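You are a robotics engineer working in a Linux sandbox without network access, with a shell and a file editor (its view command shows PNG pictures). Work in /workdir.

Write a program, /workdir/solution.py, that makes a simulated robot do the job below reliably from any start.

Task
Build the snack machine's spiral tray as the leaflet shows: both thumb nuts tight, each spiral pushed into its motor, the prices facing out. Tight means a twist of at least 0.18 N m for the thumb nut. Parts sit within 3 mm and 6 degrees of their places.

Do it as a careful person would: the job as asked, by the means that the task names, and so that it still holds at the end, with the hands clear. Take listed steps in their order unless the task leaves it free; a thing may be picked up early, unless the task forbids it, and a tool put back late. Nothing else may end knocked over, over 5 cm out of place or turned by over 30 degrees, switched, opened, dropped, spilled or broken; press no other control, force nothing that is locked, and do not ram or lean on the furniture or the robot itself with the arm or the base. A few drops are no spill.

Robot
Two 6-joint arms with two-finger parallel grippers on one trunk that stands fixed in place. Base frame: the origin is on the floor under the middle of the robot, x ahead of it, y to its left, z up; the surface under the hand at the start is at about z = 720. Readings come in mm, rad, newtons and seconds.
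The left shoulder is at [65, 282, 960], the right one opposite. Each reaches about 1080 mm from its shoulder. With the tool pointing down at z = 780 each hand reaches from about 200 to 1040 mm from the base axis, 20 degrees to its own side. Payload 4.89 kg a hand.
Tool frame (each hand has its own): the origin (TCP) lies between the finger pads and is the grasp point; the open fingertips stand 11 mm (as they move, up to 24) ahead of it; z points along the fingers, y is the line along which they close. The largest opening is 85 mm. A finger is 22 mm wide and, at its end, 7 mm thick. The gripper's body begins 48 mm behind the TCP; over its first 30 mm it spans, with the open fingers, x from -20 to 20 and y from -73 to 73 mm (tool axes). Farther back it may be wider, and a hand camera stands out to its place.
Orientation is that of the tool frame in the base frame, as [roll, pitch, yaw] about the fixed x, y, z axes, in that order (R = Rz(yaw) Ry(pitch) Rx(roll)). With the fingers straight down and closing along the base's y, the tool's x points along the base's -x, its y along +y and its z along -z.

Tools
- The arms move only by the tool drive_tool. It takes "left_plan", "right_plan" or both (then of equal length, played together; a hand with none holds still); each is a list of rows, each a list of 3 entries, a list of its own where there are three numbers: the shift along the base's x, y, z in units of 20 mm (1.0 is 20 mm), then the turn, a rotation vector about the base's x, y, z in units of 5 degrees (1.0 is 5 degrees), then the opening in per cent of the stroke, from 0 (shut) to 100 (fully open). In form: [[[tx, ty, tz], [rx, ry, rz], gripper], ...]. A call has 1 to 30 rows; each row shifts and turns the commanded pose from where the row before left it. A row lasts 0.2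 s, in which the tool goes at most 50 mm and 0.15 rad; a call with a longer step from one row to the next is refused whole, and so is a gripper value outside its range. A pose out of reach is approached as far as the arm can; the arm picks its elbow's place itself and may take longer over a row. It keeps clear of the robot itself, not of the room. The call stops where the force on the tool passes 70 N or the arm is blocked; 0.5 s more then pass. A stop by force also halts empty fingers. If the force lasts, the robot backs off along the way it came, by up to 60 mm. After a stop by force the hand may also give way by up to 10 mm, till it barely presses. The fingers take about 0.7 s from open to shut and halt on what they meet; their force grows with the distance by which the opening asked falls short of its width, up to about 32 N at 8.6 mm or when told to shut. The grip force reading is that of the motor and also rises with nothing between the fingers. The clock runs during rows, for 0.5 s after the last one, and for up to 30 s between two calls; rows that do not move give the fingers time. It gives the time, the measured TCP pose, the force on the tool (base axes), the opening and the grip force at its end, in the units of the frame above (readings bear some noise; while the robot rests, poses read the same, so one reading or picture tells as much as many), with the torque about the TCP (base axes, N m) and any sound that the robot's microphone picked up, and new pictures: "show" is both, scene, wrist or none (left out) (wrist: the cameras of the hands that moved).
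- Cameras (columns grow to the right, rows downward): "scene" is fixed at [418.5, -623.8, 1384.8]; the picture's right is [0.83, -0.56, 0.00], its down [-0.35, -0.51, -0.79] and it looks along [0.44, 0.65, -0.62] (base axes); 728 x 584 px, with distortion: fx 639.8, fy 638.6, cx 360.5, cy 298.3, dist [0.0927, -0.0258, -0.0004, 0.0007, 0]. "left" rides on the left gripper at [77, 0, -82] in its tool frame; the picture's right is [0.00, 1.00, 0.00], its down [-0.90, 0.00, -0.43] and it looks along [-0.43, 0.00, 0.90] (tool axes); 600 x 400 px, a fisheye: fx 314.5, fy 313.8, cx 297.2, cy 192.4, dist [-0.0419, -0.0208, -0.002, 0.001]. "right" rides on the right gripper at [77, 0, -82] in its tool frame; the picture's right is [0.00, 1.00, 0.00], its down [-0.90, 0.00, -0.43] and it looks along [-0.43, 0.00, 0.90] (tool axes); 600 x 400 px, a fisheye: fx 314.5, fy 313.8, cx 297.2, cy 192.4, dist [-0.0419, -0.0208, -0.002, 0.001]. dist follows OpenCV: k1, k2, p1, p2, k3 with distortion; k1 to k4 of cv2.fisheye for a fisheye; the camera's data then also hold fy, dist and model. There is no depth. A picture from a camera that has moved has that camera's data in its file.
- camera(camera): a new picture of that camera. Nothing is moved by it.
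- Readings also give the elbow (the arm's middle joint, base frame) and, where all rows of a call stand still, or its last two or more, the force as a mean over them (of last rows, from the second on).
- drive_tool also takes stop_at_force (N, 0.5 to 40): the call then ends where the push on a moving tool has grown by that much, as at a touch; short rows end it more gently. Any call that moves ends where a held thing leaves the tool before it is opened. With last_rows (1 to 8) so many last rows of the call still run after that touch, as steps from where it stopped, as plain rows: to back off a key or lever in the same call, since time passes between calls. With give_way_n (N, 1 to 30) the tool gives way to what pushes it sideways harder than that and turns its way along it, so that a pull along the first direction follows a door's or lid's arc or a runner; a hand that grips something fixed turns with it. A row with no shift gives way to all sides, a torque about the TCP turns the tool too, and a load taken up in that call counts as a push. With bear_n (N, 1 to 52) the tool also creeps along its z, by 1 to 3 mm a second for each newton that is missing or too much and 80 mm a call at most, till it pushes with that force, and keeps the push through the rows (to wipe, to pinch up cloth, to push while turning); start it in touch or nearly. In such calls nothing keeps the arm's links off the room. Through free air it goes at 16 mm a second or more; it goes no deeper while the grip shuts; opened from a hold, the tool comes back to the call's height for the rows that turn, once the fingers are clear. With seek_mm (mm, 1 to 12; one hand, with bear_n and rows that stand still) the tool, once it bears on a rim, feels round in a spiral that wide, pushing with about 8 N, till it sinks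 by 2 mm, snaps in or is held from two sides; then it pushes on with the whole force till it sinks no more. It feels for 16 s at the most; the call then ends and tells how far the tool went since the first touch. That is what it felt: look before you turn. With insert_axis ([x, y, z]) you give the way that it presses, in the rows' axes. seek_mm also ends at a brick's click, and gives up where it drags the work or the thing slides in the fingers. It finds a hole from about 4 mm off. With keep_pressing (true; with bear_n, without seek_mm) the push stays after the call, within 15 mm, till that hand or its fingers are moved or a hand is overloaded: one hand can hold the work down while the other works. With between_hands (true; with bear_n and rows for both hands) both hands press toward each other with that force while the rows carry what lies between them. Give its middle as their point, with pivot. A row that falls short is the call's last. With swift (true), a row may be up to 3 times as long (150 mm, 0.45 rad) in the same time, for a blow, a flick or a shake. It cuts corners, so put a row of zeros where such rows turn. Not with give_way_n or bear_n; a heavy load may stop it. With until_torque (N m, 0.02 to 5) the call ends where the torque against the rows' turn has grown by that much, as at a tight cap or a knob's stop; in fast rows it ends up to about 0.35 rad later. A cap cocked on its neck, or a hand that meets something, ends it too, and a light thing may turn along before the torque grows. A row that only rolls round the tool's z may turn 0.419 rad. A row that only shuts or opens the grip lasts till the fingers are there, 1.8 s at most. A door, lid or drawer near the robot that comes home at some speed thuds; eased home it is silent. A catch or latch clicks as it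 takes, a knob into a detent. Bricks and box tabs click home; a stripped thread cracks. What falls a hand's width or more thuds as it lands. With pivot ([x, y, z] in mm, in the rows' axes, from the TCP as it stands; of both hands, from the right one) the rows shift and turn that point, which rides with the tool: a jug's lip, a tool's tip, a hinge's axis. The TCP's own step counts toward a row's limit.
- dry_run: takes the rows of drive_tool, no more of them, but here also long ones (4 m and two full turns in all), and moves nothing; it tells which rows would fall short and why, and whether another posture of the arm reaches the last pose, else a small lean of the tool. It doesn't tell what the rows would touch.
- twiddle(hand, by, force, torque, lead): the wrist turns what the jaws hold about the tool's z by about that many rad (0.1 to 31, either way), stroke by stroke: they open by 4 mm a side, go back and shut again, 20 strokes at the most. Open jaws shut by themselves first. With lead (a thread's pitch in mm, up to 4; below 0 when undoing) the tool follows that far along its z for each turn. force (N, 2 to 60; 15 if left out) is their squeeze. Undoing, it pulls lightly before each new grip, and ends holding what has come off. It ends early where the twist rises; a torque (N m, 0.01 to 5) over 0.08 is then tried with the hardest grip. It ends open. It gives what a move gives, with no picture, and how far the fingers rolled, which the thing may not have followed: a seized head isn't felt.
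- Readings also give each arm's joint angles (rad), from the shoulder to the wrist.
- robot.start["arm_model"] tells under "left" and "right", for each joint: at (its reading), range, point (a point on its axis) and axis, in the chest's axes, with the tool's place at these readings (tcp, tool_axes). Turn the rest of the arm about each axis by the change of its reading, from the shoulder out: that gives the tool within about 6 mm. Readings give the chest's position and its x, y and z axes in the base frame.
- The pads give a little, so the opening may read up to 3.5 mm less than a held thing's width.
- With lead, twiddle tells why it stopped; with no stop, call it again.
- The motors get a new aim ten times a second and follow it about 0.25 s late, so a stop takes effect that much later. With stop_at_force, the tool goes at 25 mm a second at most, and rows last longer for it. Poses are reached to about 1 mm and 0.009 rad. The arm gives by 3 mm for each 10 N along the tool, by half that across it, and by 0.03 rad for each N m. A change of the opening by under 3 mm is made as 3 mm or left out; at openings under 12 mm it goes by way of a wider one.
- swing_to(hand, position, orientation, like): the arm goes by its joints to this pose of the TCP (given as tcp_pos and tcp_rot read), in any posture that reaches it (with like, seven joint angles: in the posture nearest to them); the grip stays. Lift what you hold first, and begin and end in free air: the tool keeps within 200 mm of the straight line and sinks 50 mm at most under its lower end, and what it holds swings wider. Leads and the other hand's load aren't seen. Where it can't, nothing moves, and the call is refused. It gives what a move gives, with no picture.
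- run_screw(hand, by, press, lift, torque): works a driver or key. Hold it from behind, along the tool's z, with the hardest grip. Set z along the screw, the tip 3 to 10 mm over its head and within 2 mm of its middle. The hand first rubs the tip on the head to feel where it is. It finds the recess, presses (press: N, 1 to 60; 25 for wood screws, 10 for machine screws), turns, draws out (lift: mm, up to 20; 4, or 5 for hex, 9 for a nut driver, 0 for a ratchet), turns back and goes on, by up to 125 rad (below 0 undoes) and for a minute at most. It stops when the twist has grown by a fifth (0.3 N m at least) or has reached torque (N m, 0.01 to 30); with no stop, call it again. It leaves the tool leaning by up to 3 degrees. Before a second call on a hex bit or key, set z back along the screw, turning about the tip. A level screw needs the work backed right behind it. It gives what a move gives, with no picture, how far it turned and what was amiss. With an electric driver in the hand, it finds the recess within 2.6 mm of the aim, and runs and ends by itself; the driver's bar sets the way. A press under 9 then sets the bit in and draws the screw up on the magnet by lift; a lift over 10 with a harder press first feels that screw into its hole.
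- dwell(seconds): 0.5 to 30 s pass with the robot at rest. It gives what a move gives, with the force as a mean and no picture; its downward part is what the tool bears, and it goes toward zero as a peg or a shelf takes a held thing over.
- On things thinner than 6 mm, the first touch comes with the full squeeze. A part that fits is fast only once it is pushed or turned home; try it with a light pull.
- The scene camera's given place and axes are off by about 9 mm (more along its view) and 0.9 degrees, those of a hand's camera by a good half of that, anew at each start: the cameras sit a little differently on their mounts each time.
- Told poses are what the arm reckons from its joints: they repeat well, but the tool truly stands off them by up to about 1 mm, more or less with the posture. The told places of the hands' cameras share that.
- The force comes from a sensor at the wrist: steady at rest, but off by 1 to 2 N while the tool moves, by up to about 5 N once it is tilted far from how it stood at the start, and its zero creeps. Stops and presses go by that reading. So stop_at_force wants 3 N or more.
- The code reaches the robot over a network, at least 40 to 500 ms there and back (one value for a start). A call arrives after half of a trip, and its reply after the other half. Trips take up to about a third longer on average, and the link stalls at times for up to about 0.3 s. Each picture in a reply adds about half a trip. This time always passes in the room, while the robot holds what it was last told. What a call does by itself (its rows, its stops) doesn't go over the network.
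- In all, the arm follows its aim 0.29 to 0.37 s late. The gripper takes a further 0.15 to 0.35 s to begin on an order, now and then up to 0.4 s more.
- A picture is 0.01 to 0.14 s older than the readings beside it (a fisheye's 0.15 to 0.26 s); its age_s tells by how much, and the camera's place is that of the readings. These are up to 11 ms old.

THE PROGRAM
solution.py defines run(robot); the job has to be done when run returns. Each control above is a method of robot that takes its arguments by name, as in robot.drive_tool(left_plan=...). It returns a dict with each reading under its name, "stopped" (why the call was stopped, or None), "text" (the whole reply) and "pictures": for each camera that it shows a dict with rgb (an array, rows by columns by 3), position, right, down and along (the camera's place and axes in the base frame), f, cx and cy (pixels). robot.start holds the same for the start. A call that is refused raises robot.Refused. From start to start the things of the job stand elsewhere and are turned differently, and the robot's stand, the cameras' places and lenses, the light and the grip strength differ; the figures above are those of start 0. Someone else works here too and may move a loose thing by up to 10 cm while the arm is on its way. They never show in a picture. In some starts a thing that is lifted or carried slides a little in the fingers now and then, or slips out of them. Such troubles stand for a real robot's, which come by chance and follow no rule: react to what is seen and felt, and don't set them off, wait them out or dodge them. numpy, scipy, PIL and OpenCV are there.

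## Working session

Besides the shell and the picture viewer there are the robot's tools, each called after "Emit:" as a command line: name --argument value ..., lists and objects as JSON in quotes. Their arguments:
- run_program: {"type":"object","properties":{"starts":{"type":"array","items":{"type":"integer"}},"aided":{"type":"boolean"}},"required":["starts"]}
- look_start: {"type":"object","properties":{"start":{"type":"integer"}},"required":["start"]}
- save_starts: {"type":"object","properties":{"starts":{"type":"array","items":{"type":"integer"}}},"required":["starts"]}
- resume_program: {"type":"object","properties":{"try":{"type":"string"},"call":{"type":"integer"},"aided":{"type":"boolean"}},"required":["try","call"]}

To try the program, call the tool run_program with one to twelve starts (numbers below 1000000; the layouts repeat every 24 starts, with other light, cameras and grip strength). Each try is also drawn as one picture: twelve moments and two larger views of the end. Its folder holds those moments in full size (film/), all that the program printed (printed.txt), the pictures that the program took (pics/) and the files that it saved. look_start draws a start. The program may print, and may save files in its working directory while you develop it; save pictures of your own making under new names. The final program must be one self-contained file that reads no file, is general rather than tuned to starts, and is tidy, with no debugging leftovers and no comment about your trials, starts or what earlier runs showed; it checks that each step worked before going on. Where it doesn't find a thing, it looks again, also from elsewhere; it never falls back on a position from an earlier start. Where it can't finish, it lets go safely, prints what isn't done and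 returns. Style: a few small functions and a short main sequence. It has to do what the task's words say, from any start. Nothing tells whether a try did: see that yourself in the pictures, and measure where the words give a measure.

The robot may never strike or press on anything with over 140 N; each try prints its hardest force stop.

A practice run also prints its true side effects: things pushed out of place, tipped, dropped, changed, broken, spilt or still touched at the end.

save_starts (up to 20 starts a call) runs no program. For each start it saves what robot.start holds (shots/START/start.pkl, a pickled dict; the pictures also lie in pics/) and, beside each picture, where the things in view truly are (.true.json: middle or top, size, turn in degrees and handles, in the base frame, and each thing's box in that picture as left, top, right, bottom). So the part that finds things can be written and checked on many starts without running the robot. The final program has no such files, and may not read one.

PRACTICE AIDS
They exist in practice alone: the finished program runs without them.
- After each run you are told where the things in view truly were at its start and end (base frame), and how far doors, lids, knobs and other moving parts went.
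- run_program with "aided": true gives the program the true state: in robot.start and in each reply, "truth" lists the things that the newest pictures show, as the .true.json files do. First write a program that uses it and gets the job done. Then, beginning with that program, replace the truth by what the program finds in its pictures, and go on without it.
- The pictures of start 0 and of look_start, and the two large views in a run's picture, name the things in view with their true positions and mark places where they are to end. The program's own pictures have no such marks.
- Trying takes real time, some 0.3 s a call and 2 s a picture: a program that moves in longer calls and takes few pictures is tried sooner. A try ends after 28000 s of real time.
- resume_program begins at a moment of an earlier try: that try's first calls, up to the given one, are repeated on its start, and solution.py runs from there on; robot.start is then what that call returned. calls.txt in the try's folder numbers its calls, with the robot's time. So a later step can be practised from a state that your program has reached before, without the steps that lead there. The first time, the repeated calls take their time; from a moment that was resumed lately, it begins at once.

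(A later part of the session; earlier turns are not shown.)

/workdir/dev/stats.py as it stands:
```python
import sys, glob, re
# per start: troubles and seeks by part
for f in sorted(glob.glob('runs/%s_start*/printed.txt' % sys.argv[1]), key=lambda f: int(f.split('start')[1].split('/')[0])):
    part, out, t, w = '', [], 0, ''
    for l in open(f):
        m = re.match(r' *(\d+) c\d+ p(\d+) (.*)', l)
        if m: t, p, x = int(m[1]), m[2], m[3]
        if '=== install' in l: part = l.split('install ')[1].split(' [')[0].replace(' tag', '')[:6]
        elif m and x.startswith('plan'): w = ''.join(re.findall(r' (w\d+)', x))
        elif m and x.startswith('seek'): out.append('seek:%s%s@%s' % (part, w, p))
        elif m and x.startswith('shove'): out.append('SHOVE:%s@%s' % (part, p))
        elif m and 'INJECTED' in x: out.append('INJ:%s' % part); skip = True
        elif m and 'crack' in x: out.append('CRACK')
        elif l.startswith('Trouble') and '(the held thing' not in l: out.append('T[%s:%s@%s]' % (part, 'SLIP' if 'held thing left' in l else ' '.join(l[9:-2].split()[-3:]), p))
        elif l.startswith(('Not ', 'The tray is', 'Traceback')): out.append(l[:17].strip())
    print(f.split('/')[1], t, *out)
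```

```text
1649 c713 p170 examine (green tag[ 929.8 -109.9  743. ] y-15.7 up1.00, 0.73) moved [-0.   0.2  0.2  0.  -0.   0.2]
1649 c713 p170 plan hop 2.1 right w52 goal[-108.  -112.5   22. ] y0 tilt 15 at [-3.   0.  22.6] 
1652 c715 p171 green tag above 0.76 [ 0.8  0.  -0.   0.   0.   0. ]
1654 c716 p171 settle [ 927.7 -109.1  787.7] err [-0.3 -0.  -0.1  0.2 -0.1  0.1] 
1655 c717 p171 feel [  0.    0.  -21.9] left 0.2 F [-0.4  0.3  0.1] M [-6. -8.  3.] gap 60.7 
1658 c719 p171 jaws gap 52.1 F [-0.5  0.3  0.5] 
1663 c722 p172 sight gre 0.54 [-0.4  1.  -0.  -0.   0.   0. ]; gre 0.74 [-1.1  0.9  0.1  0.  -0.2 -0. ]; gre 0.73 [-1.1  0.9  0.2  0.   0.1 -0. ]; tra 0.66 [ 0.   0.   0.8 -0.1  0.1  0. ]; tra 0.67 [ 0.3  0.3  0.4 -0.   0.1  0. ]; tra 0.65 [ 0.3  0.3  0.2 -0.   0.1  0.1] 
1665 c724 p173 sight gre 0.60 [-0.4  0.6 -0.   0.   0.  -0. ]; gre 0.76 [-0.9  0.6  0.1  0.  -0.1 -0. ]; gre 0.75 [-0.9  0.6  0.1  0.   0.  -0. ]; tra 0.75 [ 0.  -0.   0.6 -0.   0.   0. ]; tra 0.76 [ 0.2 -0.2  0.5 -0.   0.  -0. ]; tra 0.76 [ 0.2 -0.1  0.5 -0.   0.  -0. ] 
1671 c729 p173 settle [586.8  23.2 785.3] err [ 0.  -0.   0.4 -0.2 -0.5 -0.3] 
1674 c730 p173 feel [ -0.   -0.  -26.4] left 4.6 F [0.3 0.6 0.3] M [ -4. -12.   4.] gap 52.1 
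1689 c736 p175 tray tra 0.59 [-0.   0.  -0.2  0.  -0.1 -0. ]; tra 0.61 [-0.4  0.1 -0.1  0.1 -0.1 -0. ]; tra 0.61 [-0.5  0.1 -0.3  0.1 -0.1  0. ] tray[710.1 123.4 719.9] y-6.3 up1.00
1689 c736 p175 examine (green tag[590.2  23.3 741.3] y-6.7 up1.00, 0.58) moved [-0.1 -0.2 -0.2 -0.  -0.  -0.4]
1714 c745 p179 tray tra 0.56 [ 0.   0.  -0.   0.1  0.  -0. ]; tra 0.56 [ 0.2  0.3 -0.1  0.1  0.1  0. ]; tra 0.45 [-1.7  0.5  0.3  0.  -0.1  0.2]; tra 0.54 [ 1.1 -2.5 -0.1  0.1  0.  -0.3] tray[710.3 123.6 719.9] y-6.3 up1.00
1714 c745 p179 spiral above 0.61 [-0.8 -0.8  0.9 -3.6  0.4  0.2]
1714 c745 p179 spiral above 0.60 [-0.2  0.   0.9  0.6  0.1 -0.3]
1714 c745 p179 spiral above 0.57 [-0.2 -0.6  0.8  4.9 -0.2  0.2]
1714 c745 p179 spiral above 0.56 [-0.2 -0.5  1.3  2.9 -0.2  0. ]
1714 c745 p179 divider above 0.79 [-0.5 -0.2 -0.2  0.5 -0.1 -0. ]
1714 c745 p179 divider above 0.77 [-0.3  0.1 -0.2  0.2 -0.1  0.2]
1714 c745 p179 divider above 0.74 [-0.4  0.2 -0.2 -0.2 -0.1  0.2]
1714 c745 p179 blue tag above 0.63 [-0.5 -0.1 -0.4  0.5 -0.4 -0.1]
1714 c745 p179 purple tag above 0.58 [-0.5  0.5 -0.9 -0.4 -0.3  0.1]
1714 c745 p179 orange tag above 0.51 [-0.3  0.3 -0.5  0.2  1.2 -0.2]
1714 c745 p179 green tag above 0.57 [-0.5 -0.1 -0.5 -0.   0.1 -0.5]
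The tray is built.

start 28: the program ran to its end; ended at 1819 s after 755 calls; force stops 0; side effects: none; picture: runs/026_start28/film.png
truly, at the start (base frame, mm): spiral tray middle [767.0, 126.0, 763.0], turned -89.0 degrees; spiral motor middle [829.0, -303.0, 748.0], turned 62.0 degrees; spiral motor middle [1065.0, -173.0, 748.0], turned 44.0 degrees; spiral motor middle [752.0, -123.0, 748.0], turned -135.0 degrees; spiral motor middle [999.0, -277.0, 748.0], turned 72.0 degrees; clamp bar middle [589.0, 179.0, 726.0], turned 95.0 degrees; wire spiral middle [607.0, 451.0, 750.0], turned -176.0 degrees; wire spiral middle [687.0, 456.0, 750.0], turned -176.0 degrees; wire spiral middle [767.0, 461.0, 750.0], turned -176.0 degrees; wire spiral middle [925.0, 478.0, 748.0], turned 146.0 degrees; lane divider middle [594.0, -195.0, 754.0], turned 1.0 degrees; lane divider middle [629.0, -195.0, 754.0], turned 1.0 degrees; lane divider middle [664.0, -194.0, 754.0], turned 1.0 degrees; blue price tag middle [827.0, -89.0, 744.0], turned -93.0 degrees; purple price tag middle [863.0, -181.0, 744.0], turned -93.0 degrees; orange price tag middle [823.0, -179.0, 744.0], turned -93.0 degrees
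truly, at the end (base frame, mm): spiral tray middle [696.0, 127.0, 763.0], turned -89.0 degrees; spiral motor middle [792.0, 91.0, 754.0], turned -89.0 degrees; spiral motor middle [790.0, 166.0, 754.0], turned -88.0 degrees; spiral motor middle [788.0, 241.0, 754.0], turned -89.0 degrees; spiral motor middle [793.0, 16.0, 754.0], turned -88.0 degrees; clamp bar middle [790.0, 128.0, 788.0], turned 91.0 degrees; wire spiral middle [703.0, 163.0, 750.0], turned -88.0 degrees; wire spiral middle [701.0, 239.0, 750.0], turned -88.0 degrees; wire spiral middle [705.0, 88.0, 750.0], turned -89.0 degrees; wire spiral middle [707.0, 13.0, 751.0], turned -89.0 degrees; lane divider middle [685.0, 51.0, 752.0], turned 92.0 degrees; lane divider middle [683.0, 126.0, 752.0], turned 91.0 degrees; lane divider middle [682.0, 201.0, 752.0], turned 91.0 degrees; blue price tag middle [585.0, 236.0, 742.0], turned -89.0 degrees; purple price tag middle [586.0, 161.0, 742.0], turned -88.0 degrees; orange price tag middle [588.0, 86.0, 742.0], turned -88.0 degrees
ine (green tag[867.3 -91.8 743.1] y-3.0 up1.00, 0.68) moved [-0.1  0.3  0.1  0.  -0.  -0.2]
1743 c719 p183 plan hop 1.9 right w52 goal[-108.  -112.5   22. ] y0 tilt 0 at [ 0.   0.  20.5] 
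1746 c721 p184 green tag above 0.64 [ 0.3  0.2 -0.  -0.   0.   0. ]
1750 c724 p184 settle [867.6 -91.6 785.6] err [ 0.   0.1 -0.5 -0.1  0.1  0.1] 
1751 c725 p184 feel [  0.    0.  -21.5] left 0.1 F [ 0.4  0.4 -1.4] M [ 2.  4. -1.] gap 60.9 
1754 c727 p184 jaws gap 51.9 F [ 0.5 -0.1 -1. ] 
1759 c730 p185 sight gre 0.68 [-0.2  0.1 -0.  -0.   0.   0. ]; gre 0.71 [-0.5  0.2  0.2  0.   0.6 -0. ]; gre 0.71 [-0.6  0.2  0.3  0.   0.6 -0. ]; tra 0.70 [-0.   0.   0.3 -0.  -0.   0. ]; tra 0.69 [-0.3  0.3  0.4  0.  -0.   0.2]; tra 0.66 [-0.5  0.5  0.4  0.  -0.   0.3] 
1761 c732 p186 sight gre 0.52 [-0.3  0.  -0.  -0.   0.   0. ]; gre 0.72 [-1.   0.1  0.  -0.   0.5  0. ]; gre 0.72 [-1.   0.1  0.1 -0.   0.5 -0. ]; tra 0.69 [ 0.   0.   0.7 -0.   0.   0. ]; tra 0.71 [ 0.4  0.3  0.2 -0.  -0.   0. ]; tra 0.47 [-1.9  2.5  0.  -0.   0.   1.2] 
1766 c737 p186 settle [589.4  11.5 783. ] err [-0.2  0.2  0.4 -0.3  0.1  0.1] 
1770 c738 p186 feel [ -0.   -0.  -26.4] left 4.9 F [0.  0.4 0.1] M [ 2. -2. -2.] gap 51.9 
1782 c744 p188 tray tra 0.53 [-0.  -0.  -0.5  0.1  0.  -0. ]; tra 0.58 [-0.2 -0.8 -0.3  0.1 -0.1 -0.4]; tra 0.56 [-0.9 -1.4  0.6 -0.  -0.1 -0.6]; tra 0.53 [ 1.  -2.9 -0.2  0.1 -0.1 -1.1] tray[695.  126.1 719.7] y1.1 up1.00
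1782 c744 p188 examine (green tag[589.8  11.1 741.4] y1.5 up1.00, 0.58) moved [ 0.6 -0.5  0.1  0.   0.   0.4]
1808 c753 p192 tray tra 0.56 [ 0.  -0.  -0.  -0.  -0.1  0. ]; tra 0.58 [ 0.2 -0.  -0.1  0.  -0.1  0.1]; tra 0.47 [-1.4 -0.   0.   0.  -0.1  0.2]; tra 0.55 [ 1.1 -2.9 -0.1  0.  -0.1 -1. ] tray[695.2 126.1 719.9] y1.2 up1.00
1808 c753 p192 spiral above 0.61 [ 0.1  0.6  0.4  0.9  0.4 -0.3]
1808 c753 p192 spiral above 0.59 [ 0.1 -0.   0.5 -1.2  0.2 -0.1]
1808 c753 p192 spiral above 0.61 [-0.2 -0.2  1.1 -3.3 -0.1  0. ]
1808 c753 p192 spiral above 0.60 [-0.1 -0.4  1.1  1.4  0.6  0.2]
1808 c753 p192 divider above 0.80 [ 0.3 -0.  -0.2 -0.1  0.1  0.2]
1808 c753 p192 divider above 0.80 [ 0.3  0.2 -0.4  0.8  0.   0.2]
1808 c753 p192 divider above 0.76 [-0.2  0.  -0.4 -0.2 -0.   0.3]
1808 c753 p192 blue tag above 0.69 [-0.4 -0.4 -0.1  0.5  1.4  0.2]
1808 c753 p192 purple tag above 0.62 [ 0.1 -0.3 -0.5  0.1  0.1  0.8]
1808 c753 p192 orange tag above 0.55 [ 0.3 -0.2 -0.5 -0.   1.   0.6]
1808 c753 p192 green tag above 0.62 [ 0.2 -0.4 -0.1  0.1  1.2 -0. ]
The tray is built.

start 33: the program ran to its end; ended at 1984 s after 778 calls; force stops 0; side effects: none; picture: runs/026_start33/film.png
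truly, at the start (base frame, mm): spiral tray middle [795.0, 230.0, 763.0], turned 97.0 degrees; spiral motor middle [897.0, -206.0, 748.0], turned -25.0 degrees; spiral motor middle [796.0, -253.0, 748.0], turned -69.0 degrees; spiral motor middle [730.0, -195.0, 748.0], turned 45.0 degrees; spiral motor middle [1042.0, -92.0, 748.0], turned -171.0 degrees; clamp bar middle [607.0, 169.0, 726.0], turned -84.0 degrees; wire spiral middle [641.0, 543.0, 750.0], turned 177.0 degrees; wire spiral middle [721.0, 539.0, 750.0], turned 177.0 degrees; wire spiral middle [801.0, 535.0, 750.0], turned 177.0 degrees; wire spiral middle [1065.0, 529.0, 744.0], turned 120.0 degrees; lane divider middle [586.0, -117.0, 754.0], turned 6.0 degrees; lane divider middle [621.0, -113.0, 754.0], turned 6.0 degrees; lane divider middle [656.0, -110.0, 754.0], turned 6.0 degrees; blue price tag middle [809.0, -1.0, 744.0], turned -75.0 degrees; purple price tag middle [871.0, -77.0, 744.0], turned -75.0 degrees; orange price tag middle [832.0, -87.0, 744.0], turned -75.0 degrees
truly, at the end (base frame, mm): spiral tray middle [707.0, 231.0, 763.0], turned 96.0 degrees; spiral motor middle [609.0, 258.0, 754.0], turned 96.0 degrees; spiral motor middle [617.0, 183.0, 754.0], turned 96.0 degrees; spiral motor middle [626.0, 108.0, 754.0], turned 96.0 degrees; spiral motor middle [601.0, 333.0, 754.0], turned 96.0 degrees; clamp bar middle [613.0, 221.0, 788.0], turned -84.0 degrees; wire spiral middle [696.0, 268.0, 750.0], turned 96.0 degrees; wire spiral middle [712.0, 118.0, 750.0], turned 96.0 degrees; wire spiral middle [704.0, 193.0, 750.0], turned 96.0 degrees; wire spiral middle [686.0, 343.0, 751.0], turned 96.0 degrees; lane divider middle [712.0, 307.0, 752.0], turned 96.0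 degrees; lane divider middle [719.0, 232.0, 752.0], turned 96.0 degrees; lane divider middle [728.0, 158.0, 752.0], turned 96.0 degrees; blue price tag middle [828.0, 131.0, 742.0], turned 96.0 degrees; purple price tag middle [819.0, 205.0, 742.0], turned 96.0 degrees; orange price tag middle [811.0, 279.0, 742.0], turned 96.0 degrees
 === install green tag [-108.  -112.5   22. ]
1911 c740 p200 examine (green tag[847.4  10.3 743.5] y15.2 up1.00, 0.65) moved [ 0.7 -0.1  0.2  0.   0.  -0.2]
1911 c740 p200 plan hop 2.0 left w52 goal[-108.  -112.5   22. ] y0 tilt 0 at [ 0.  -0.  20.5] 
1919 c742 p201 green tag above 0.56 [ 0.1 -0.4 -0.   0.   0.  -0.1]
1925 c747 p201 settle [847.6   9.9 785.9] err [ 0.2  0.4 -0.4  0.3 -0.2 -0.3] 
1927 c748 p201 feel [ -0.    0.  -21.6] left -0.1 F [-0.4  0.5  0.6] M [-10.  -4.   1.] gap 60.8 
1930 c750 p201 jaws gap 52.1 F [-0.1  0.7  1.1] 
1940 c754 p202 sight gre 0.47 [-0.3  0.3 -0.  -0.   0.   0. ]; gre 0.77 [-1.8  0.4  0.9 -0.  -0.6  0. ]; ..22..; gre 0.55 [ 2.1  0.3 -7.   0.   3.  -0. ]; tra 0.77 [-0.   0.  -0.3  0.   0.  -0. ]; tra 0.78 [-0.2  0.2 -0.1  0.  -0.  -0.1]; tra 0.78 [-0.2  0.3 -0.1  0.  -0.  -0.1] 
1942 c756 p203 sight gre 0.48 [-0.3  1.  -0.   0.   0.   0. ]; gre 0.75 [ 1.7 -0.3 -2.1  0.   2.9  0. ]; ..22..; gre 0.57 [ 4.4 -0.2 -8.2 -0.   6.2 -0. ]; tra 0.68 [0.  0.  0.3 0.  0.  0. ]; tra 0.75 [ 0.2  0.5  0.1 -0.   0.  -0. ]; tra 0.68 [ 0.2  0.5  0.1 -0.   0.  -0.1] 
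1949 c761 p203 settle [802.  354.2 783.2] err [-0.1 -0.2 -0.5 -0.2  0.  -0. ] 
1952 c762 p203 feel [ -0.   -0.  -25.5] left 5.0 F [-0.4 -0.4  1.1] M [-2. -3.  0.] gap 52.1 
1964 c768 p205 tray tra 0.64 [-0.  -0.  -0.5 -0.   0.   0. ]; tra 0.65 [ 0.  -0.3 -0.6 -0.   0.   0. ]; tra 0.59 [ 0.6 -0.1 -0.8  0.   0.1 -0.2] tray[708.4 231.4 719.4] y-173.7 up1.00
1964 c768 p205 examine (green tag[802.9 354.8 741. ] y-173.6 up1.00, 0.66) moved [-0.6 -0.3 -0.3 -0.   0.   0.1]
1976 c776 p209 tray tra 0.65 [ 0.  -0.  -0.5  0.   0.1 -0. ]; tra 0.66 [ 0.1 -0.1 -0.6  0.   0.1 -0. ]; tra 0.49 [ 2.6  0.3 -0.3  0.  -0.1 -0.1] tray[708.5 231.3 719.4] y-173.8 up1.00
1976 c776 p209 spiral above 0.57 [ 0.2  0.   0.5  4.   0.7 -0. ]
1976 c776 p209 spiral above 0.61 [0.2 0.1 0.2 6.  1.2 0.4]
1976 c776 p209 spiral above 0.59 [ 0.5  0.3  0.5  4.1  0.9 -0.5]
1976 c776 p209 spiral above 0.50 [ 0.4 -0.5  0.1  3.7  0.9  0.2]
1976 c776 p209 divider above 0.76 [-0.6 -0.   0.2 -0.6 -0.2 -0.3]
1976 c776 p209 divider above 0.76 [-1.  -0.2  0.1 -0.6 -0.1 -0. ]
1976 c776 p209 divider above 0.78 [-0.1 -0.3  0.1 -0.4 -0.1  0.1]
1976 c776 p209 blue tag above 0.61 [ 0.4  0.4 -0.2  0.2 -1.5  0.1]
1976 c776 p209 purple tag above 0.57 [-0.5  0.2 -0.5  1.3 -1.2  0.6]
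1976 c776 p209 orange tag above 0.70 [-0.2 -0.3 -0.1  0.1 -0.1 -0. ]
1976 c776 p209 green tag above 0.63 [-1.   0.2  0.3 -0.6 -0.7  0.1]
The tray is built.

start 42: the program ran to its end; ended at 2369 s after 821 calls; force stops 0; side effects: none; picture: runs/026_start42/film.png
truly, at the start (base frame, mm): spiral tray middle [834.0, 181.0, 763.0], turned 85.0 degrees; spiral motor middle [764.0, -93.0, 748.0], turned -61.0 degrees; spiral motor middle [698.0, -289.0, 748.0], turned -134.0 degrees; spiral motor middle [773.0, -284.0, 748.0], turned -45.0 degrees; spiral motor middle [936.0, -304.0, 748.0], turned -61.0 degrees; clamp bar middle [617.0, 182.0, 726.0], turned -89.0 degrees; wire spiral middle [656.0, 477.0, 750.0], turned -177.0 degrees; wire spiral middle [736.0, 482.0, 750.0], turned -177.0 degrees; wire spiral middle [816.0, 486.0, 750.0], turned -177.0 degrees; wire spiral middle [896.0, 491.0, 750.0], turned -177.0 degrees; lane divider middle [620.0, -121.0, 754.0], turned 3.0 degrees; lane divider middle [655.0, -119.0, 754.0], turned 3.0 degrees; lane divider middle [690.0, -117.0, 754.0], turned 3.0 degrees; blue price tag middle [900.0, -106.0, 744.0], turned -90.0 degrees; purple price tag middle [940.0, -196.0, 744.0], turned -90.0 degrees; orange price tag middle [900.0, -196.0, 744.0], turned -90.0 degrees
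truly, at the end (base frame, mm): spiral tray middle [701.0, 181.0, 763.0], turned 86.0 degrees; spiral motor middle [598.0, 77.0, 754.0], turned 86.0 degrees; spiral motor middle [603.0, 151.0, 754.0], turned 86.0 degrees; spiral motor middle [610.0, 226.0, 754.0], turned 86.0 degrees; spiral motor middle [616.0, 301.0, 754.0], turned 86.0 degrees; clamp bar middle [606.0, 189.0, 788.0], turned -94.0 degrees; wire spiral middle [685.0, 70.0, 750.0], turned 85.0 degrees; wire spiral middle [690.0, 145.0, 750.0], turned 86.0 degrees; wire spiral middle [697.0, 222.0, 750.0], turned 87.0 degrees; wire spiral middle [702.0, 294.0, 750.0], turned 86.0 degrees; lane divider middle [719.0, 255.0, 752.0], turned 86.0 degrees; lane divider middle [713.0, 180.0, 752.0], turned 86.0 degrees; lane divider middle [707.0, 106.0, 752.0], turned 86.0 degrees; blue price tag middle [800.0, 61.0, 742.0], turned 86.0 degrees; purple price tag middle [807.0, 135.0, 742.0], turned 85.0 degrees; orange price tag middle [812.0, 211.0, 742.0], turned 86.0 degrees
[-2.4  0.7  0.1 -0.  -0.1  0.7] tray[700.7 180.7 720. ] y175.5 up1.00
2286 c799 p210 spiral above 0.48 [ 0.2  0.8 -0.1  0.6  0.3  0.4]
2286 c799 p210 spiral above 0.49 [ 0.5 -0.6  0.3  2.4 -0.  -0.2]
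2286 c799 p210 spiral above 0.52 [-0.   0.4 -0.5 -6.6  0.7  0.1]
2286 c799 p210 spiral above 0.53 [ 0.6 -0.6 -0.   2.6 -0.3 -0.4]
2286 c799 p210 divider above 0.70 [-0.1 -0.2 -0.1 -1.4  0.3 -0. ]
2286 c799 p210 divider above 0.72 [-0.3 -0.7 -0.1 -1.5  0.3 -0.1]
2286 c799 p210 divider above 0.73 [0.1 0.3 0.1 1.4 0.1 0.1]
2286 c799 p210 blue tag above 0.51 [-0.2  1.2 -1.3  2.7  2.2  2.4]
2286 c799 p210 purple tag above 0.66 [ 1.2 -0.1 -1.9 -0.3  0.3 -0.7]
2286 c799 p210 orange tag above 0.51 [ 0.9  0.8 -1.8  0.5  1.7 -1.3]
2286 c799 p210 green tag above 0.55 [ 2.3  0.2 -2.5  2.1  0.4  2.2]
2286 c799 p210 === install green tag [-108.  -112.5   22. ]
2304 c804 p212 tray tra 0.54 [ 0.   0.  -0.2 -0.  -0.   0. ]; tra 0.62 [ 0.8  0.5 -0.8 -0.   0.1  0.1]; tra 0.60 [ 0.9  0.5 -0.8 -0.   0.1  0.1] tray[701.5 181.2 719.2] y175.6 up1.00
2304 c804 p212 examine (green tag[819.4 285.3 738.2] y175.3 up1.00, 0.44) moved [-0.8  0.1 -0.3 -0.   0.  -2.5]
2314 c808 p214 tray tra 0.56 [-0.   0.  -0.2  0.  -0.   0. ]; tra 0.62 [-0.4 -0.1 -0.4  0.  -0.1  0.1]; tra 0.40 [ 1.6  0.6 -0.8 -0.  -0.1 -0.4] tray[701.1 181.1 719.6] y175.7 up1.00
2314 c808 p214 examine (green tag[820.1 285.  739.8] y-177.9 up1.00, 0.27) moved [ 0.6 -0.3  0.5  0.   0.   4.2]
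2314 c808 p214 search (green tag[817.7 284.9 741.9] y175.6 up1.00, 0.63) [11s]
2358 c819 p218 tray tra 0.46 [-0.  -0.  -0.2 -0.1 -0.  -0. ]; tra 0.50 [-0.4 -0.1 -0.1 -0.1 -0.1 -0.2]; tra 0.42 [ 0.5 -0.1 -0.3 -0.   0.3 -0.3]; tra 0.48 [-1.8 -2.1 -0.  -0.1  0.1  0.6] tray[700.7 180.9 719.9] y175.5 up1.00
2358 c819 p218 spiral above 0.46 [-0.1  0.7 -0.4 -3.6  0.5  0.2]
2358 c819 p218 spiral above 0.48 [ 0.5 -0.5  0.4  4.5  0.1 -0.4]
2358 c819 p218 spiral above 0.54 [-0.2  0.3 -0.3 -7.8  1.   0.3]
2358 c819 p218 spiral above 0.57 [-0.3 -0.6 -0.1 -9.3  1.3  0.1]
2358 c819 p218 divider above 0.68 [-0.2 -0.4  0.1 -1.4  0.3 -0.1]
2358 c819 p218 divider above 0.67 [-0.4 -0.5  0.2 -0.8  0.2 -0. ]
2358 c819 p218 divider above 0.72 [ 0.1  0.2  0.4  1.5 -0.1  0.1]
2358 c819 p218 blue tag above 0.51 [ 0.   0.5 -1.2  1.   1.3  1.3]
2358 c819 p218 purple tag above 0.65 [ 0.8 -0.5 -1.4 -0.1  0.6 -0.4]
2358 c819 p218 orange tag above 0.65 [ 0.5  0.9 -0.1  1.1 -2.   0.2]
2358 c819 p218 green tag above 0.56 [ 0.9 -0.6 -0.6  0.1 -1.1 -0. ]
The tray is built.

start 46: the program ran to its end; ended at 2456 s after 903 calls; force stops 1, the hardest at 73 N; side effects: none; picture: runs/026_start46/film.png
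truly, at the start (base frame, mm): spiral tray middle [892.0, 191.0, 763.0], turned -92.0 degrees; spiral motor middle [959.0, -277.0, 748.0], turned -103.0 degrees; spiral motor middle [691.0, -242.0, 748.0], turned 2.0 degrees; spiral motor middle [785.0, -83.0, 748.0], turned 91.0 degrees; spiral motor middle [847.0, -13.0, 748.0], turned -158.0 degrees; clamp bar middle [715.0, 148.0, 726.0], turned -91.0 degrees; wire spiral middle [721.0, 476.0, 750.0], turned -180.0 degrees; wire spiral middle [801.0, 476.0, 750.0], turned -180.0 degrees; wire spiral middle [881.0, 476.0, 750.0], turned -180.0 degrees; wire spiral middle [1109.0, 429.0, 744.0], turned 73.0 degrees; lane divider middle [659.0, -100.0, 754.0], turned 2.0 degrees; lane divider middle [694.0, -99.0, 754.0], turned 2.0 degrees; lane divider middle [729.0, -98.0, 754.0], turned 2.0 degrees; blue price tag middle [946.0, -59.0, 744.0], turned -112.0 degrees; purple price tag middle [950.0, -158.0, 744.0], turned -112.0 degrees; orange price tag middle [913.0, -143.0, 744.0], turned -112.0 degrees
truly, at the end (base frame, mm): spiral tray middle [697.0, 191.0, 763.0], turned -91.0 degrees; spiral motor middle [789.0, 77.0, 754.0], turned -91.0 degrees; spiral motor middle [791.0, 151.0, 754.0], turned -91.0 degrees; spiral motor middle [793.0, 226.0, 754.0], turned -91.0 degrees; spiral motor middle [794.0, 301.0, 754.0], turned -91.0 degrees; clamp bar middle [792.0, 189.0, 788.0], turned -91.0 degrees; wire spiral middle [707.0, 304.0, 750.0], turned -91.0 degrees; wire spiral middle [705.0, 228.0, 750.0], turned -91.0 degrees; wire spiral middle [704.0, 154.0, 750.0], turned -92.0 degrees; wire spiral middle [702.0, 79.0, 750.0], turned 89.0 degrees; lane divider middle [684.0, 191.0, 752.0],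 turned 89.0 degrees; lane divider middle [686.0, 267.0, 752.0], turned 89.0 degrees; lane divider middle [682.0, 116.0, 752.0], turned 89.0 degrees; blue price tag middle [591.0, 306.0, 742.0], turned -91.0 degrees; purple price tag middle [589.0, 231.0, 742.0], turned -92.0 degrees; orange price tag middle [587.0, 156.0, 742.0], turned -92.0 degrees
 ]
2369 c865 p249 examine (green tag[983.2 -73.7 743. ] y-21.7 up1.00, 0.73) moved [ 0.3  0.2  0.3  0.   0.  -0.3]
2369 c865 p249 plan hop 4.1 right w52 goal[-108.  -112.5   22. ] y0 tilt 28 at [-5.4  0.  23.3] 
2373 c867 p250 green tag above 0.80 [ 0.6 -0.1 -0.  -0.  -0.  -0.1]
2380 c872 p250 settle [978.8 -71.8 788.3] err [ 0.3 -0.3  0.3  0.2 -0.2  0.1] 
2382 c873 p250 feel [  0.    0.  -22.3] left -0.2 F [-0.6  0.5  0.5] M [-9. -7. -9.] gap 60.8 
2384 c875 p250 jaws gap 52.1 F [-1.   0.5  1.1] 
2391 c878 p251 sight gre 0.64 [-0.4  0.5 -0.  -0.   0.   0. ]; gre 0.80 [-1.1  0.5  0.4 -0.1  0.2  0.1]; gre 0.81 [-1.2  0.5  0.5 -0.   0.3  0.1]; tra 0.72 [ 0.   0.   0.4 -0.1  0.1  0. ]; tra 0.73 [ 0.5  0.3  0.  -0.   0.1  0.1]; tra 0.74 [ 0.5  0.4  0.  -0.   0.1  0.1] 
2393 c880 p252 sight gre 0.47 [ 0.5  0.3  0.  -0.  -0.   0. ]; gre 0.76 [ 0.5  0.2  1.1 -0.  -0.6  0. ]; ..22..; gre 0.77 [ 4.   0.2 -9.3 -0.   9.6  0. ]; tra 0.68 [-0.  -0.   0.4 -0.   0.  -0. ]; tra 0.68 [-0.2 -0.2  0.5 -0.   0.  -0.1]; tra 0.65 [-0.2 -0.1  0.5 -0.   0.  -0. ] 
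2400 c885 p252 settle [579.6  81.4 787.4] err [-0.1  0.5  0.3  0.1 -0.2 -0.2] 
2403 c886 p252 feel [ -0.   -0.  -26.3] left 5.1 F [-0.2  0.6  0.8] M [-11. -11.  -8.] gap 52.1 
2418 c892 p254 tray tra 0.62 [-0.  -0.  -0.1 -0.  -0.  -0. ]; tra 0.63 [-0.2 -0.1 -0.   0.  -0.1 -0. ]; tra 0.54 [-1.4 -0.6  0.8 -0.  -0.  -0.3] tray[695.4 191.3 720. ] y-1.3 up1.00
2418 c892 p254 examine (green tag[584.4  81.4 741.5] y-1.6 up1.00, 0.61) moved [-0.3  0.1 -0.3 -0.  -0.  -0.3]
2444 c901 p258 tray tra 0.58 [ 0.   0.   0.3 -0.1  0.   0. ]; tra 0.58 [ 0.2  0.1  0.3 -0.   0.   0.1]; tra 0.49 [-0.5  0.3  0.1 -0.  -0.1  0.2]; tra 0.55 [ 1.6 -0.7  0.3 -0.   0.   0.4] tray[695.6 191.4 720.3] y-1.3 up1.00
2444 c901 p258 spiral above 0.63 [-0.4 -0.2  0.4 -1.6  0.5 -0. ]
2444 c901 p258 spiral above 0.58 [-0.2  0.2  0.7 -1.8  0.  -0.1]
2444 c901 p258 spiral above 0.58 [-0.2  0.   1.   0.6 -0.  -0.3]
2444 c901 p258 spiral above 0.65 [-0.2  0.   0.2  2.5  0.4 -0.3]
2444 c901 p258 divider above 0.82 [-0.7  0.4 -0.6  0.7 -0.1 -0.2]
2444 c901 p258 divider above 0.81 [-0.4 -0.3 -0.8 -0.2 -0.  -0.1]
2444 c901 p258 divider above 0.79 [-0.4  0.  -0.8  0.2 -0.2  0. ]
2444 c901 p258 blue tag above 0.62 [-0.4 -0.4 -0.   0.4  0.8  0.1]
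2444 c901 p258 purple tag above 0.64 [-0.6  0.5 -0.6  0.3  1.9 -0.5]
2444 c901 p258 orange tag above 0.48 [-0.9 -0.3 -0.   0.2  2.8 -0.3]
2444 c901 p258 green tag above 0.56 [-0.2  0.  -0.3 -0.  -1.2 -1. ]
The tray is built.

start 37: the program ran to its end; ended at 2563 s after 954 calls; force stops 0; side effects: none; picture: runs/026_start37/film.png
truly, at the start (base frame, mm): spiral tray middle [845.0, 177.0, 763.0], turned -86.0 degrees; spiral motor middle [1035.0, -118.0, 748.0], turned -61.0 degrees; spiral motor middle [780.0, -176.0, 748.0], turned 135.0 degrees; spiral motor middle [818.0, -89.0, 748.0], turned 171.0 degrees; spiral motor middle [749.0, -257.0, 748.0], turned 102.0 degrees; clamp bar middle [633.0, 221.0, 726.0], turned -91.0 degrees; wire spiral middle [670.0, 512.0, 750.0], turned -175.0 degrees; wire spiral middle [750.0, 518.0, 750.0], turned -175.0 degrees; wire spiral middle [830.0, 524.0, 750.0], turned -175.0 degrees; wire spiral middle [1000.0, 532.0, 748.0], turned 120.0 degrees; lane divider middle [621.0, -121.0, 754.0], turned 2.0 degrees; lane divider middle [656.0, -120.0, 754.0], turned 2.0 degrees; lane divider middle [691.0, -119.0, 754.0], turned 2.0 degrees; blue price tag middle [909.0, -87.0, 744.0], turned -92.0 degrees; purple price tag middle [946.0, -179.0, 744.0], turned -92.0 degrees; orange price tag middle [907.0, -177.0, 744.0], turned -92.0 degrees
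truly, at the end (base frame, mm): spiral tray middle [702.0, 205.0, 763.0], turned -88.0 degrees; spiral motor middle [799.0, 171.0, 754.0], turned -87.0 degrees; spiral motor middle [796.0, 246.0, 754.0], turned -88.0 degrees; spiral motor middle [793.0, 321.0, 754.0], turned -88.0 degrees; spiral motor middle [801.0, 95.0, 754.0], turned -88.0 degrees; clamp bar middle [797.0, 209.0, 788.0], turned -88.0 degrees; wire spiral middle [706.0, 317.0, 750.0], turned -87.0 degrees; wire spiral middle [709.0, 240.0, 750.0], turned -86.0 degrees; wire spiral middle [712.0, 167.0, 751.0], turned -87.0 degrees; wire spiral middle [715.0, 91.0, 751.0], turned -87.0 degrees; lane divider middle [693.0, 129.0, 752.0], turned 92.0 degrees; lane divider middle [690.0, 204.0, 752.0], turned 92.0 degrees; lane divider middle [687.0, 279.0, 752.0], turned 92.0 degrees; blue price tag middle [589.0, 313.0, 742.0], turned -88.0 degrees; purple price tag middle [592.0, 238.0, 742.0], turned -88.0 degrees; orange price tag middle [595.0, 163.0, 742.0], turned -87.0 degrees
-112.5   22. ]
2474 c916 p244 examine (green tag[949.8 -88.1 742.9] y-2.1 up1.00, 0.74) moved [-0.1  0.6  0.5 -0.  -0.   0.3]
2474 c916 p244 plan hop 2.1 right w52 goal[-108.  -112.5   22. ] y0 tilt 15 at [-2.9  0.  22.6] 
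2478 c918 p245 green tag above 0.76 [ 0.9 -0.1 -0.  -0.  -0.   0.1]
2487 c923 p245 settle [947.7 -88.1 787.5] err [-0.   0.6  0.6  0.  -0.1  0.1] 
2489 c924 p245 feel [ -0.   -0.  -22.6] left -1.1 F [-1.4 -0.8  0.5] M [ 14. -16.   5.] gap 61.2 
2492 c926 p245 jaws gap 52.1 F [-1.6 -1.   0.3] 
2498 c929 p246 sight gre 0.64 [-0.4  1.  -0.  -0.   0.   0. ]; gre 0.76 [-0.8  0.9 -0.  -0.   0.1  0. ]; gre 0.76 [-0.8  0.9 -0.1 -0.  -0.1  0. ]; tra 0.68 [ 0.  -0.   0.5 -0.1  0.1  0. ]; tra 0.70 [ 0.5  0.1  0.2 -0.   0.1  0. ]; tra 0.56 [-1.6 -0.2  0.3 -0.  -0.  -0.3] 
2501 c931 p247 sight gre 0.57 [-0.4  1.2 -0.  -0.   0.   0. ]; gre 0.78 [-0.8  1.2 -0.3 -0.  -0.   0. ]; gre 0.76 [-0.7  1.2 -0.4 -0.  -0.1  0. ]; tra 0.74 [ 0.  -0.   0.8  0.   0.  -0. ]; tra 0.74 [ 0.3 -0.   0.6  0.   0.  -0. ]; tra 0.59 [-1.3  1.5  0.5  0.   0.   0.8] 
2509 c936 p247 settle [595.8  87.6 784. ] err [ 0.1  0.4  0.   0.1  0.2 -0.1] 
2513 c937 p247 feel [ -0.  -0. -26.] left 4.8 F [-1.  -0.2  1. ] M [  4. -23.   2.] gap 52.1 
2526 c943 p249 tray tra 0.60 [-0.  -0.  -0.3  0.  -0.1 -0. ]; tra 0.66 [-0.6 -0.2 -0.   0.1 -0.1 -0. ]; tra 0.56 [-1.9 -0.7  0.7  0.1 -0.1 -0.2] tray[702.3 204.9 720. ] y2.0 up1.00
2526 c943 p249 examine (green tag[598.   88.4 741.4] y2.3 up1.00, 0.59) moved [-0.2 -0.2 -0.2 -0.  -0.   0.3]
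2551 c952 p253 tray tra 0.56 [ 0.   0.  -0.   0.  -0.1  0. ]; tra 0.57 [ 0.5  0.2 -0.2  0.  -0.   0. ]; tra 0.50 [-0.3  0.3 -0.4 -0.  -0.1  0.1]; tra 0.60 [-0.3 -1.9 -0.2  0.  -0.  -0.1] tray[702.7 205.1 719.8] y2.0 up1.00
2551 c952 p253 spiral above 0.68 [-0.7 -0.4  0.1 -0.3  0.3  0.5]
2551 c952 p253 spiral above 0.60 [-0.3  0.1  0.3 -3.1 -0.3 -0.1]
2551 c952 p253 spiral above 0.56 [-0.3  0.8  0.9 -3.4 -0.4 -0.4]
2551 c952 p253 spiral above 0.62 [-0.5 -0.7  0.9 -5.6 -0.5  0.4]
2551 c952 p253 divider above 0.80 [-0.3  0.   0.2  1.9 -0.5 -0.3]
2551 c952 p253 divider above 0.79 [ 0.4  0.1  0.   0.1  0.  -0. ]
2551 c952 p253 divider above 0.77 [ 0.1  0.1 -0.   0.1  0.1  0.2]
2551 c952 p253 blue tag above 0.67 [-1.2  0.8  0.8  2.6  2.8 -0. ]
2551 c952 p253 purple tag above 0.64 [-0.8  0.1 -0.5  0.2  0.9  0. ]
2551 c952 p253 orange tag above 0.53 [-1.6 -0.6 -0.4 -0.8  4.6  1.2]
2551 c952 p253 green tag above 0.43 [-0.1  0.6 -0.1  1.7 -0.3  0.7]
The tray is built.

start 43: the program ran to its end; ended at 2601 s after 1062 calls; force stops 0; side effects: none; picture: runs/026_start43/film.png
truly, at the start (base frame, mm): spiral tray middle [846.0, 186.0, 763.0], turned 93.0 degrees; spiral motor middle [838.0, -139.0, 748.0], turned 131.0 degrees; spiral motor middle [840.0, -310.0, 748.0], turned -139.0 degrees; spiral motor middle [750.0, -266.0, 748.0], turned 87.0 degrees; spiral motor middle [748.0, -57.0, 748.0], turned -83.0 degrees; clamp bar middle [632.0, 180.0, 726.0], turned -73.0 degrees; wire spiral middle [675.0, 510.0, 750.0], turned -179.0 degrees; wire spiral middle [755.0, 511.0, 750.0], turned -179.0 degrees; wire spiral middle [835.0, 512.0, 750.0], turned -179.0 degrees; wire spiral middle [1017.0, 484.0, 748.0], turned 84.0 degrees;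 lane divider middle [617.0, -152.0, 754.0], turned 8.0 degrees; lane divider middle [651.0, -147.0, 754.0], turned 8.0 degrees; lane divider middle [686.0, -142.0, 754.0], turned 8.0 degrees; blue price tag middle [922.0, -53.0, 744.0], turned -88.0 degrees; purple price tag middle [965.0, -142.0, 744.0], turned -88.0 degrees; orange price tag middle [925.0, -143.0, 744.0], turned -88.0 degrees
truly, at the end (base frame, mm): spiral tray middle [696.0, 187.0, 763.0], turned 93.0 degrees; spiral motor middle [603.0, 144.0, 754.0], turned 93.0 degrees; spiral motor middle [596.0, 293.0, 754.0], turned 93.0 degrees; spiral motor middle [600.0, 219.0, 754.0], turned 93.0 degrees; spiral motor middle [608.0, 69.0, 754.0], turned 93.0 degrees; clamp bar middle [601.0, 181.0, 788.0], turned -87.0 degrees; wire spiral middle [694.0, 74.0, 750.0], turned 93.0 degrees; wire spiral middle [690.0, 149.0, 750.0], turned 93.0 degrees; wire spiral middle [686.0, 223.0, 750.0], turned 93.0 degrees; wire spiral middle [681.0, 297.0, 751.0], turned 93.0 degrees; lane divider middle [705.0, 262.0, 752.0], turned 93.0 degrees; lane divider middle [709.0, 187.0, 752.0], turned 93.0 degrees; lane divider middle [713.0, 112.0, 752.0], turned 93.0 degrees; blue price tag middle [811.0, 80.0, 742.0], turned 93.0 degrees; purple price tag middle [807.0, 155.0, 742.0], turned 93.0 degrees; orange price tag middle [803.0, 230.0, 742.0], turned 93.0 degrees
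survey 
    tray[697.  186.  719.5] y-177.0 up1.00
    leaflet[1047.2  129.9  718.5] y9.6 up1.00
    green tag[963.1 -51.8 742.8] y1.7 up1.00 [14s]
2311 c945 p250 === install green tag [-108.  -112.5   22. ]
2332 c949 p252 examine (green tag[963.2 -51.4 743.7] y1.5 up1.00, 0.72) moved [ 0.2  0.4  0.9 -0.  -0.  -0.3]
2332 c949 p252 plan hop inf None [4s]
Trouble: the green tag is out of reach.
2369 c972 p263 tray tra 0.67 [-0.  -0.  -0.4  0.  -0.  -0. ]; tra 0.67 [-0.  -0.  -0.4  0.  -0.  -0. ]; tra 0.66 [ 0.3 -0.1 -0.6  0.  -0.   0. ] tray[697.  186.  719.6] y-177.0 up1.00
2397 c982 p267 search (green tag[963.1 -51.9 743.1] y1.6 up1.00, 0.66) [12s]
2397 c982 p267 survey 
    tray[697.  186.  719.6] y-177.0 up1.00
    leaflet[1046.8  129.6  718.9] y9.6 up1.00
    green tag[963.1 -51.9 743. ] y1.5 up1.00 [14s]
2397 c982 p267 === install green tag [-108.  -112.5   22. ]
2417 c986 p269 examine (green tag[963.1 -51.4 743.7] y1.3 up1.00, 0.73) moved [ 0.   0.4  0.7 -0.  -0.  -0.3]
2417 c986 p269 plan hop inf None [5s]
Trouble: the green tag is out of reach.
2455 c1009 p280 tray tra 0.67 [ 0.   0.  -0.  -0.  -0.1 -0. ]; tra 0.68 [ 0.2  0.  -0.2 -0.  -0.1  0. ]; tra 0.65 [ 0.7  0.  -0.6 -0.  -0.  -0. ] tray[697.2 186.  719.8] y-177.0 up1.00
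2483 c1019 p284 search (green tag[971.7 -53.2 734.5] y-174.9 up-0.89, 0.31) [12s]
2483 c1019 p284 survey 
    tray[697.2 186.  719.8] y-177.0 up1.00
    leaflet[1046.8  129.6  718.9] y9.6 up1.00
    green tag[962.9 -51.8 743.3] y1.6 up1.00 [15s]
2483 c1019 p284 === install green tag [-108.  -112.5   22. ]
2504 c1023 p286 examine (green tag[963.2 -51.6 743.9] y1.3 up1.00, 0.72) moved [ 0.3  0.2  0.6  0.  -0.  -0.4]
2504 c1023 p286 plan hop inf None [4s]
Trouble: the green tag is out of reach.
2541 c1046 p297 tray tra 0.66 [-0.  -0.  -0.6  0.  -0.   0. ]; tra 0.68 [-0.4  0.  -0.2  0.   0.  -0. ]; tra 0.68 [-0.3  0.  -0.2  0.   0.  -0. ] tray[696.8 186.  719.8] y-177.0 up1.00
2569 c1056 p301 search (green tag[965.3 -51.9 743.4] y1.1 up0.99, 0.40) [11s]
2569 c1056 p301 survey 
    tray[696.8 186.  719.8] y-177.0 up1.00
    leaflet[1047.2  129.9  718.7] y9.6 up1.00
    green tag[963.  -51.8 743. ] y1.9 up1.00 [13s]
2569 c1056 p301 === install green tag [-108.  -112.5   22. ]
2589 c1060 p303 examine (green tag[963.3 -51.6 743.6] y1.7 up1.00, 0.70) moved [ 0.2  0.2  0.6 -0.  -0.  -0.2]
2589 c1060 p303 plan hop inf None [4s]
Trouble: the green tag is out of reach.
Not done: the same step failed again and again. Still to fit: green tag

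start 62: the program ran to its end; ended at 1664 s after 650 calls; force stops 0; side effects: none; picture: runs/026_start62/film.png
truly, at the start (base frame, mm): spiral tray middle [774.0, 119.0, 763.0], turned -93.0 degrees; spiral motor middle [928.0, -120.0, 748.0], turned -158.0 degrees; spiral motor middle [760.0, -186.0, 748.0], turned -12.0 degrees; spiral motor middle [791.0, -286.0, 748.0], turned -170.0 degrees; spiral motor middle [776.0, -372.0, 748.0], turned -9.0 degrees; clamp bar middle [611.0, 121.0, 726.0], turned 90.0 degrees; wire spiral middle [633.0, 462.0, 750.0], turned 178.0 degrees; wire spiral middle [712.0, 459.0, 750.0], turned 178.0 degrees; wire spiral middle [792.0, 455.0, 750.0], turned 178.0 degrees; wire spiral middle [963.0, 430.0, 748.0], turned 77.0 degrees; lane divider middle [585.0, -208.0, 754.0], turned 11.0 degrees; lane divider middle [619.0, -202.0, 754.0], turned 11.0 degrees; lane divider middle [653.0, -195.0, 754.0], turned 11.0 degrees; blue price tag middle [818.0, -105.0, 744.0], turned -87.0 degrees; purple price tag middle [862.0, -193.0, 744.0], turned -87.0 degrees; orange price tag middle [822.0, -195.0, 744.0], turned -87.0 degrees
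truly, at the end (base frame, mm): spiral tray middle [700.0, 121.0, 763.0], turned -92.0 degrees; spiral motor middle [798.0, 230.0, 754.0], turned -92.0 degrees; spiral motor middle [795.0, 155.0, 754.0], turned -92.0 degrees; spiral motor middle [792.0, 80.0, 754.0], turned -92.0 degrees; spiral motor middle [790.0, 5.0, 754.0], turned -92.0 degrees; clamp bar middle [793.0, 116.0, 788.0], turned 87.0 degrees; wire spiral middle [706.0, 84.0, 750.0], turned -92.0 degrees; wire spiral middle [711.0, 232.0, 750.0], turned -91.0 degrees; wire spiral middle [709.0, 159.0, 750.0], turned -92.0 degrees; wire spiral middle [703.0, 9.0, 751.0], turned -92.0 degrees; lane divider middle [684.0, 47.0, 752.0], turned 88.0 degrees; lane divider middle [687.0, 122.0, 752.0], turned 88.0 degrees; lane divider middle [690.0, 197.0, 752.0], turned 88.0 degrees; blue price tag middle [596.0, 238.0, 742.0], turned -92.0 degrees; purple price tag middle [592.0, 163.0, 742.0], turned -92.0 degrees; orange price tag middle [590.0, 89.0, 742.0], turned -92.0 degrees
g[ 857.9 -103.2  742.6] y2.4 up1.00, 0.73) moved [ 0.3  0.3 -0.4 -0.   0.  -0.4]
1586 c616 p153 plan hop 1.9 right w52 goal[-108.  -112.5   22. ] y0 tilt 0 at [ 0.   0.  20.5] 
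1589 c618 p154 green tag above 0.62 [-0.3 -0.1 -0.   0.  -0.   0.2]
1591 c619 p154 settle [ 857.6 -103.3  785.1] err [-0.  -0.2 -0.6  0.1  0.1 -0.1] 
1593 c620 p154 feel [ -0.    0.  -21.4] left -0.0 F [-0.4  0.6 -0.5] M [-8. -6.  3.] gap 61.2 
1595 c622 p154 jaws gap 52.0 F [-0.4  0.4 -0.2] 
1600 c625 p155 sight gre 0.61 [-0.3 -0.4 -0.   0.   0.  -0. ]; gre 0.75 [-0.6 -0.4 -0.3  0.   0.9 -0. ]; ..7..; tra 0.59 [-0.  -0.   0.7  0.  -0.   0. ]; tra 0.60 [-0.3  0.1  0.8 -0.  -0.   0.2]; tra 0.59 [-0.4  0.2  0.8 -0.  -0.   0.2]; tra 0.58 [-2.   0.8  0.8  0.  -0.   1.7] 
1605 c627 p156 sight gre 0.67 [-0.2 -0.1 -0.   0.   0.   0. ]; gre 0.70 [ 0.4 -0.1 -0.9  0.   1.1 -0. ]; gre 0.70 [ 0.4 -0.1 -0.9  0.   1.1 -0. ]; tra 0.64 [-0.   0.   0.2  0.  -0.  -0. ]; tra 0.68 [-0.2  0.2  0.4 -0.   0.  -0.1]; tra 0.59 [-0.5  0.2  0.3 -0.   0.  -0.1] 
1611 c632 p156 settle [585.5  13.2 782.9] err [ 0.   0.3  0.6 -0.  -0.1  0.1] 
1615 c633 p156 feel [ -0.   -0.  -26.6] left 4.2 F [0.4 0.8 0.8] M [ -8. -14.   0.] gap 52.0 
1627 c639 p158 tray tra 0.55 [ 0.  -0.  -0.5  0.2 -0.1  0. ]; tra 0.58 [ 0.3 -0.4 -0.5  0.1 -0.1 -0. ]; tra 0.51 [-1.5 -1.1  0.9 -0.   0.  -0.4]; tra 0.53 [ 1.4 -2.5 -0.5  0.1 -0.1 -0.8] tray[698.4 120.5 719.5] y-2.5 up1.00
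1627 c639 p158 examine (green tag[585.5  12.4 741.1] y-2.8 up1.00, 0.56) moved [-0.  -0.4  0.   0.  -0.  -0.3]
1653 c648 p162 tray tra 0.53 [-0.   0.  -0.3  0.  -0.2 -0. ]; tra 0.52 [-0.1  0.1 -0.2  0.  -0.2 -0. ]; tra 0.48 [-1.4  0.1  0.3  0.1 -0.1  0. ]; tra 0.53 [-1.8 -2.4 -0.2  0.  -0.1 -0.8] tray[698.2 120.6 719.8] y-2.5 up1.00
1653 c648 p162 spiral above 0.54 [-0.1  0.4  0.6 -5.1  0.5 -0.7]
1653 c648 p162 spiral above 0.57 [ 0.1  0.4  0.7 -0.9  0.4 -0.5]
1653 c648 p162 spiral above 0.53 [ 0.  -0.1  0.5 -4.5 -0.   0. ]
1653 c648 p162 spiral above 0.55 [ 0.2 -0.1  0.4  1.5  0.4  0.4]
1653 c648 p162 divider above 0.74 [0.5 0.3 0.  0.6 0.1 0. ]
1653 c648 p162 divider above 0.75 [ 1.1  0.3 -0.3  1.   0.1  0.3]
1653 c648 p162 divider above 0.71 [ 0.2  0.2 -0.1  0.2  0.1  0. ]
1653 c648 p162 blue tag above 0.64 [-0.3  0.1 -0.3 -0.3  2.9  0.2]
1653 c648 p162 purple tag above 0.58 [ 0.3 -0.  -0.3 -0.2  0.5 -0.1]
1653 c648 p162 orange tag above 0.45 [ 0.6 -0.2 -0.1  0.1  1.3 -0.2]
1653 c648 p162 green tag above 0.59 [ 0.2 -0.4 -0.1 -0.2  0.6 -0.2]
The tray is built.
```

```bash
cd /workdir && python dev/stats.py 026; grep -n -E "install spiral|install divider" runs/026_start46/printed.txt | cut -c1-90
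```

```text
026_start28 1808 seek:nutw28@78 T[spiral:has been moved@117] The tray is built
026_start33 1976 T[motor:where it was@32] T[motor:where it was@51] seek:nutw28@115 seek:dividew4@168 The tray is built
026_start37 2551 T[bar:SLIP@22] T[bar:not go in@45] T[bar:SLIP@105] seek:nutw28@136 T[divide:SLIP@192] The tray is built
026_start40 1774 seek:nutw28@73 T[orange:SLIP@152] The tray is built
026_start42 2358 T[bar:of the fingers@22] T[divide:SLIP@132] seek:dividew4@152 The tray is built
026_start43 2589 seek:motorw28@40 T[motor:SLIP@52] seek:orangew5@188 T[green:out of reach@199] T[green:out of reach@216] T[green:not arrive (None)@235] T[green:out of reach@252] T[green:out of reach@269] T[green:out of reach@286] T[green:out of reach@303] Not done: the sam
026_start46 2444 T[spiral:the measured one)@107] T[spiral:missed the spiral@125] T[spiral:has been moved@152] T[spiral:has been moved@178] The tray is built
026_start47 1785 T[divide:SLIP@119] The tray is built
026_start50 1714 seek:orangew52@166 The tray is built
026_start62 1653 The tray is built
152: 984 c330 p83 === install spiral [  0.7 112.5  31. ]
166:1047 c363 p90 === install spiral [ 0.7 37.5 31. ]
180:1110 c392 p97 === install spiral [  0.7 -37.5  31. ]
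194:1176 c423 p104 === install spiral [   0.7 -112.5   31. ]
218:1286 c472 p122 === install spiral [   0.7 -112.5   31. ]
240:1451 c529 p144 === install spiral [   0.7 -112.5   31. ]
272:1720 c617 p175 === install spiral [   0.7 -112.5   31. ]
293:1924 c675 p201 === install spiral [   0.7 -112.5   31. ]
299:1968 c683 p205 === install divider [-12.  75.  32.]
312:2054 c710 p212 === install divider [-12.   0.  32.]
325:2112 c740 p219 === install divider [-12. -75.  32.]
```

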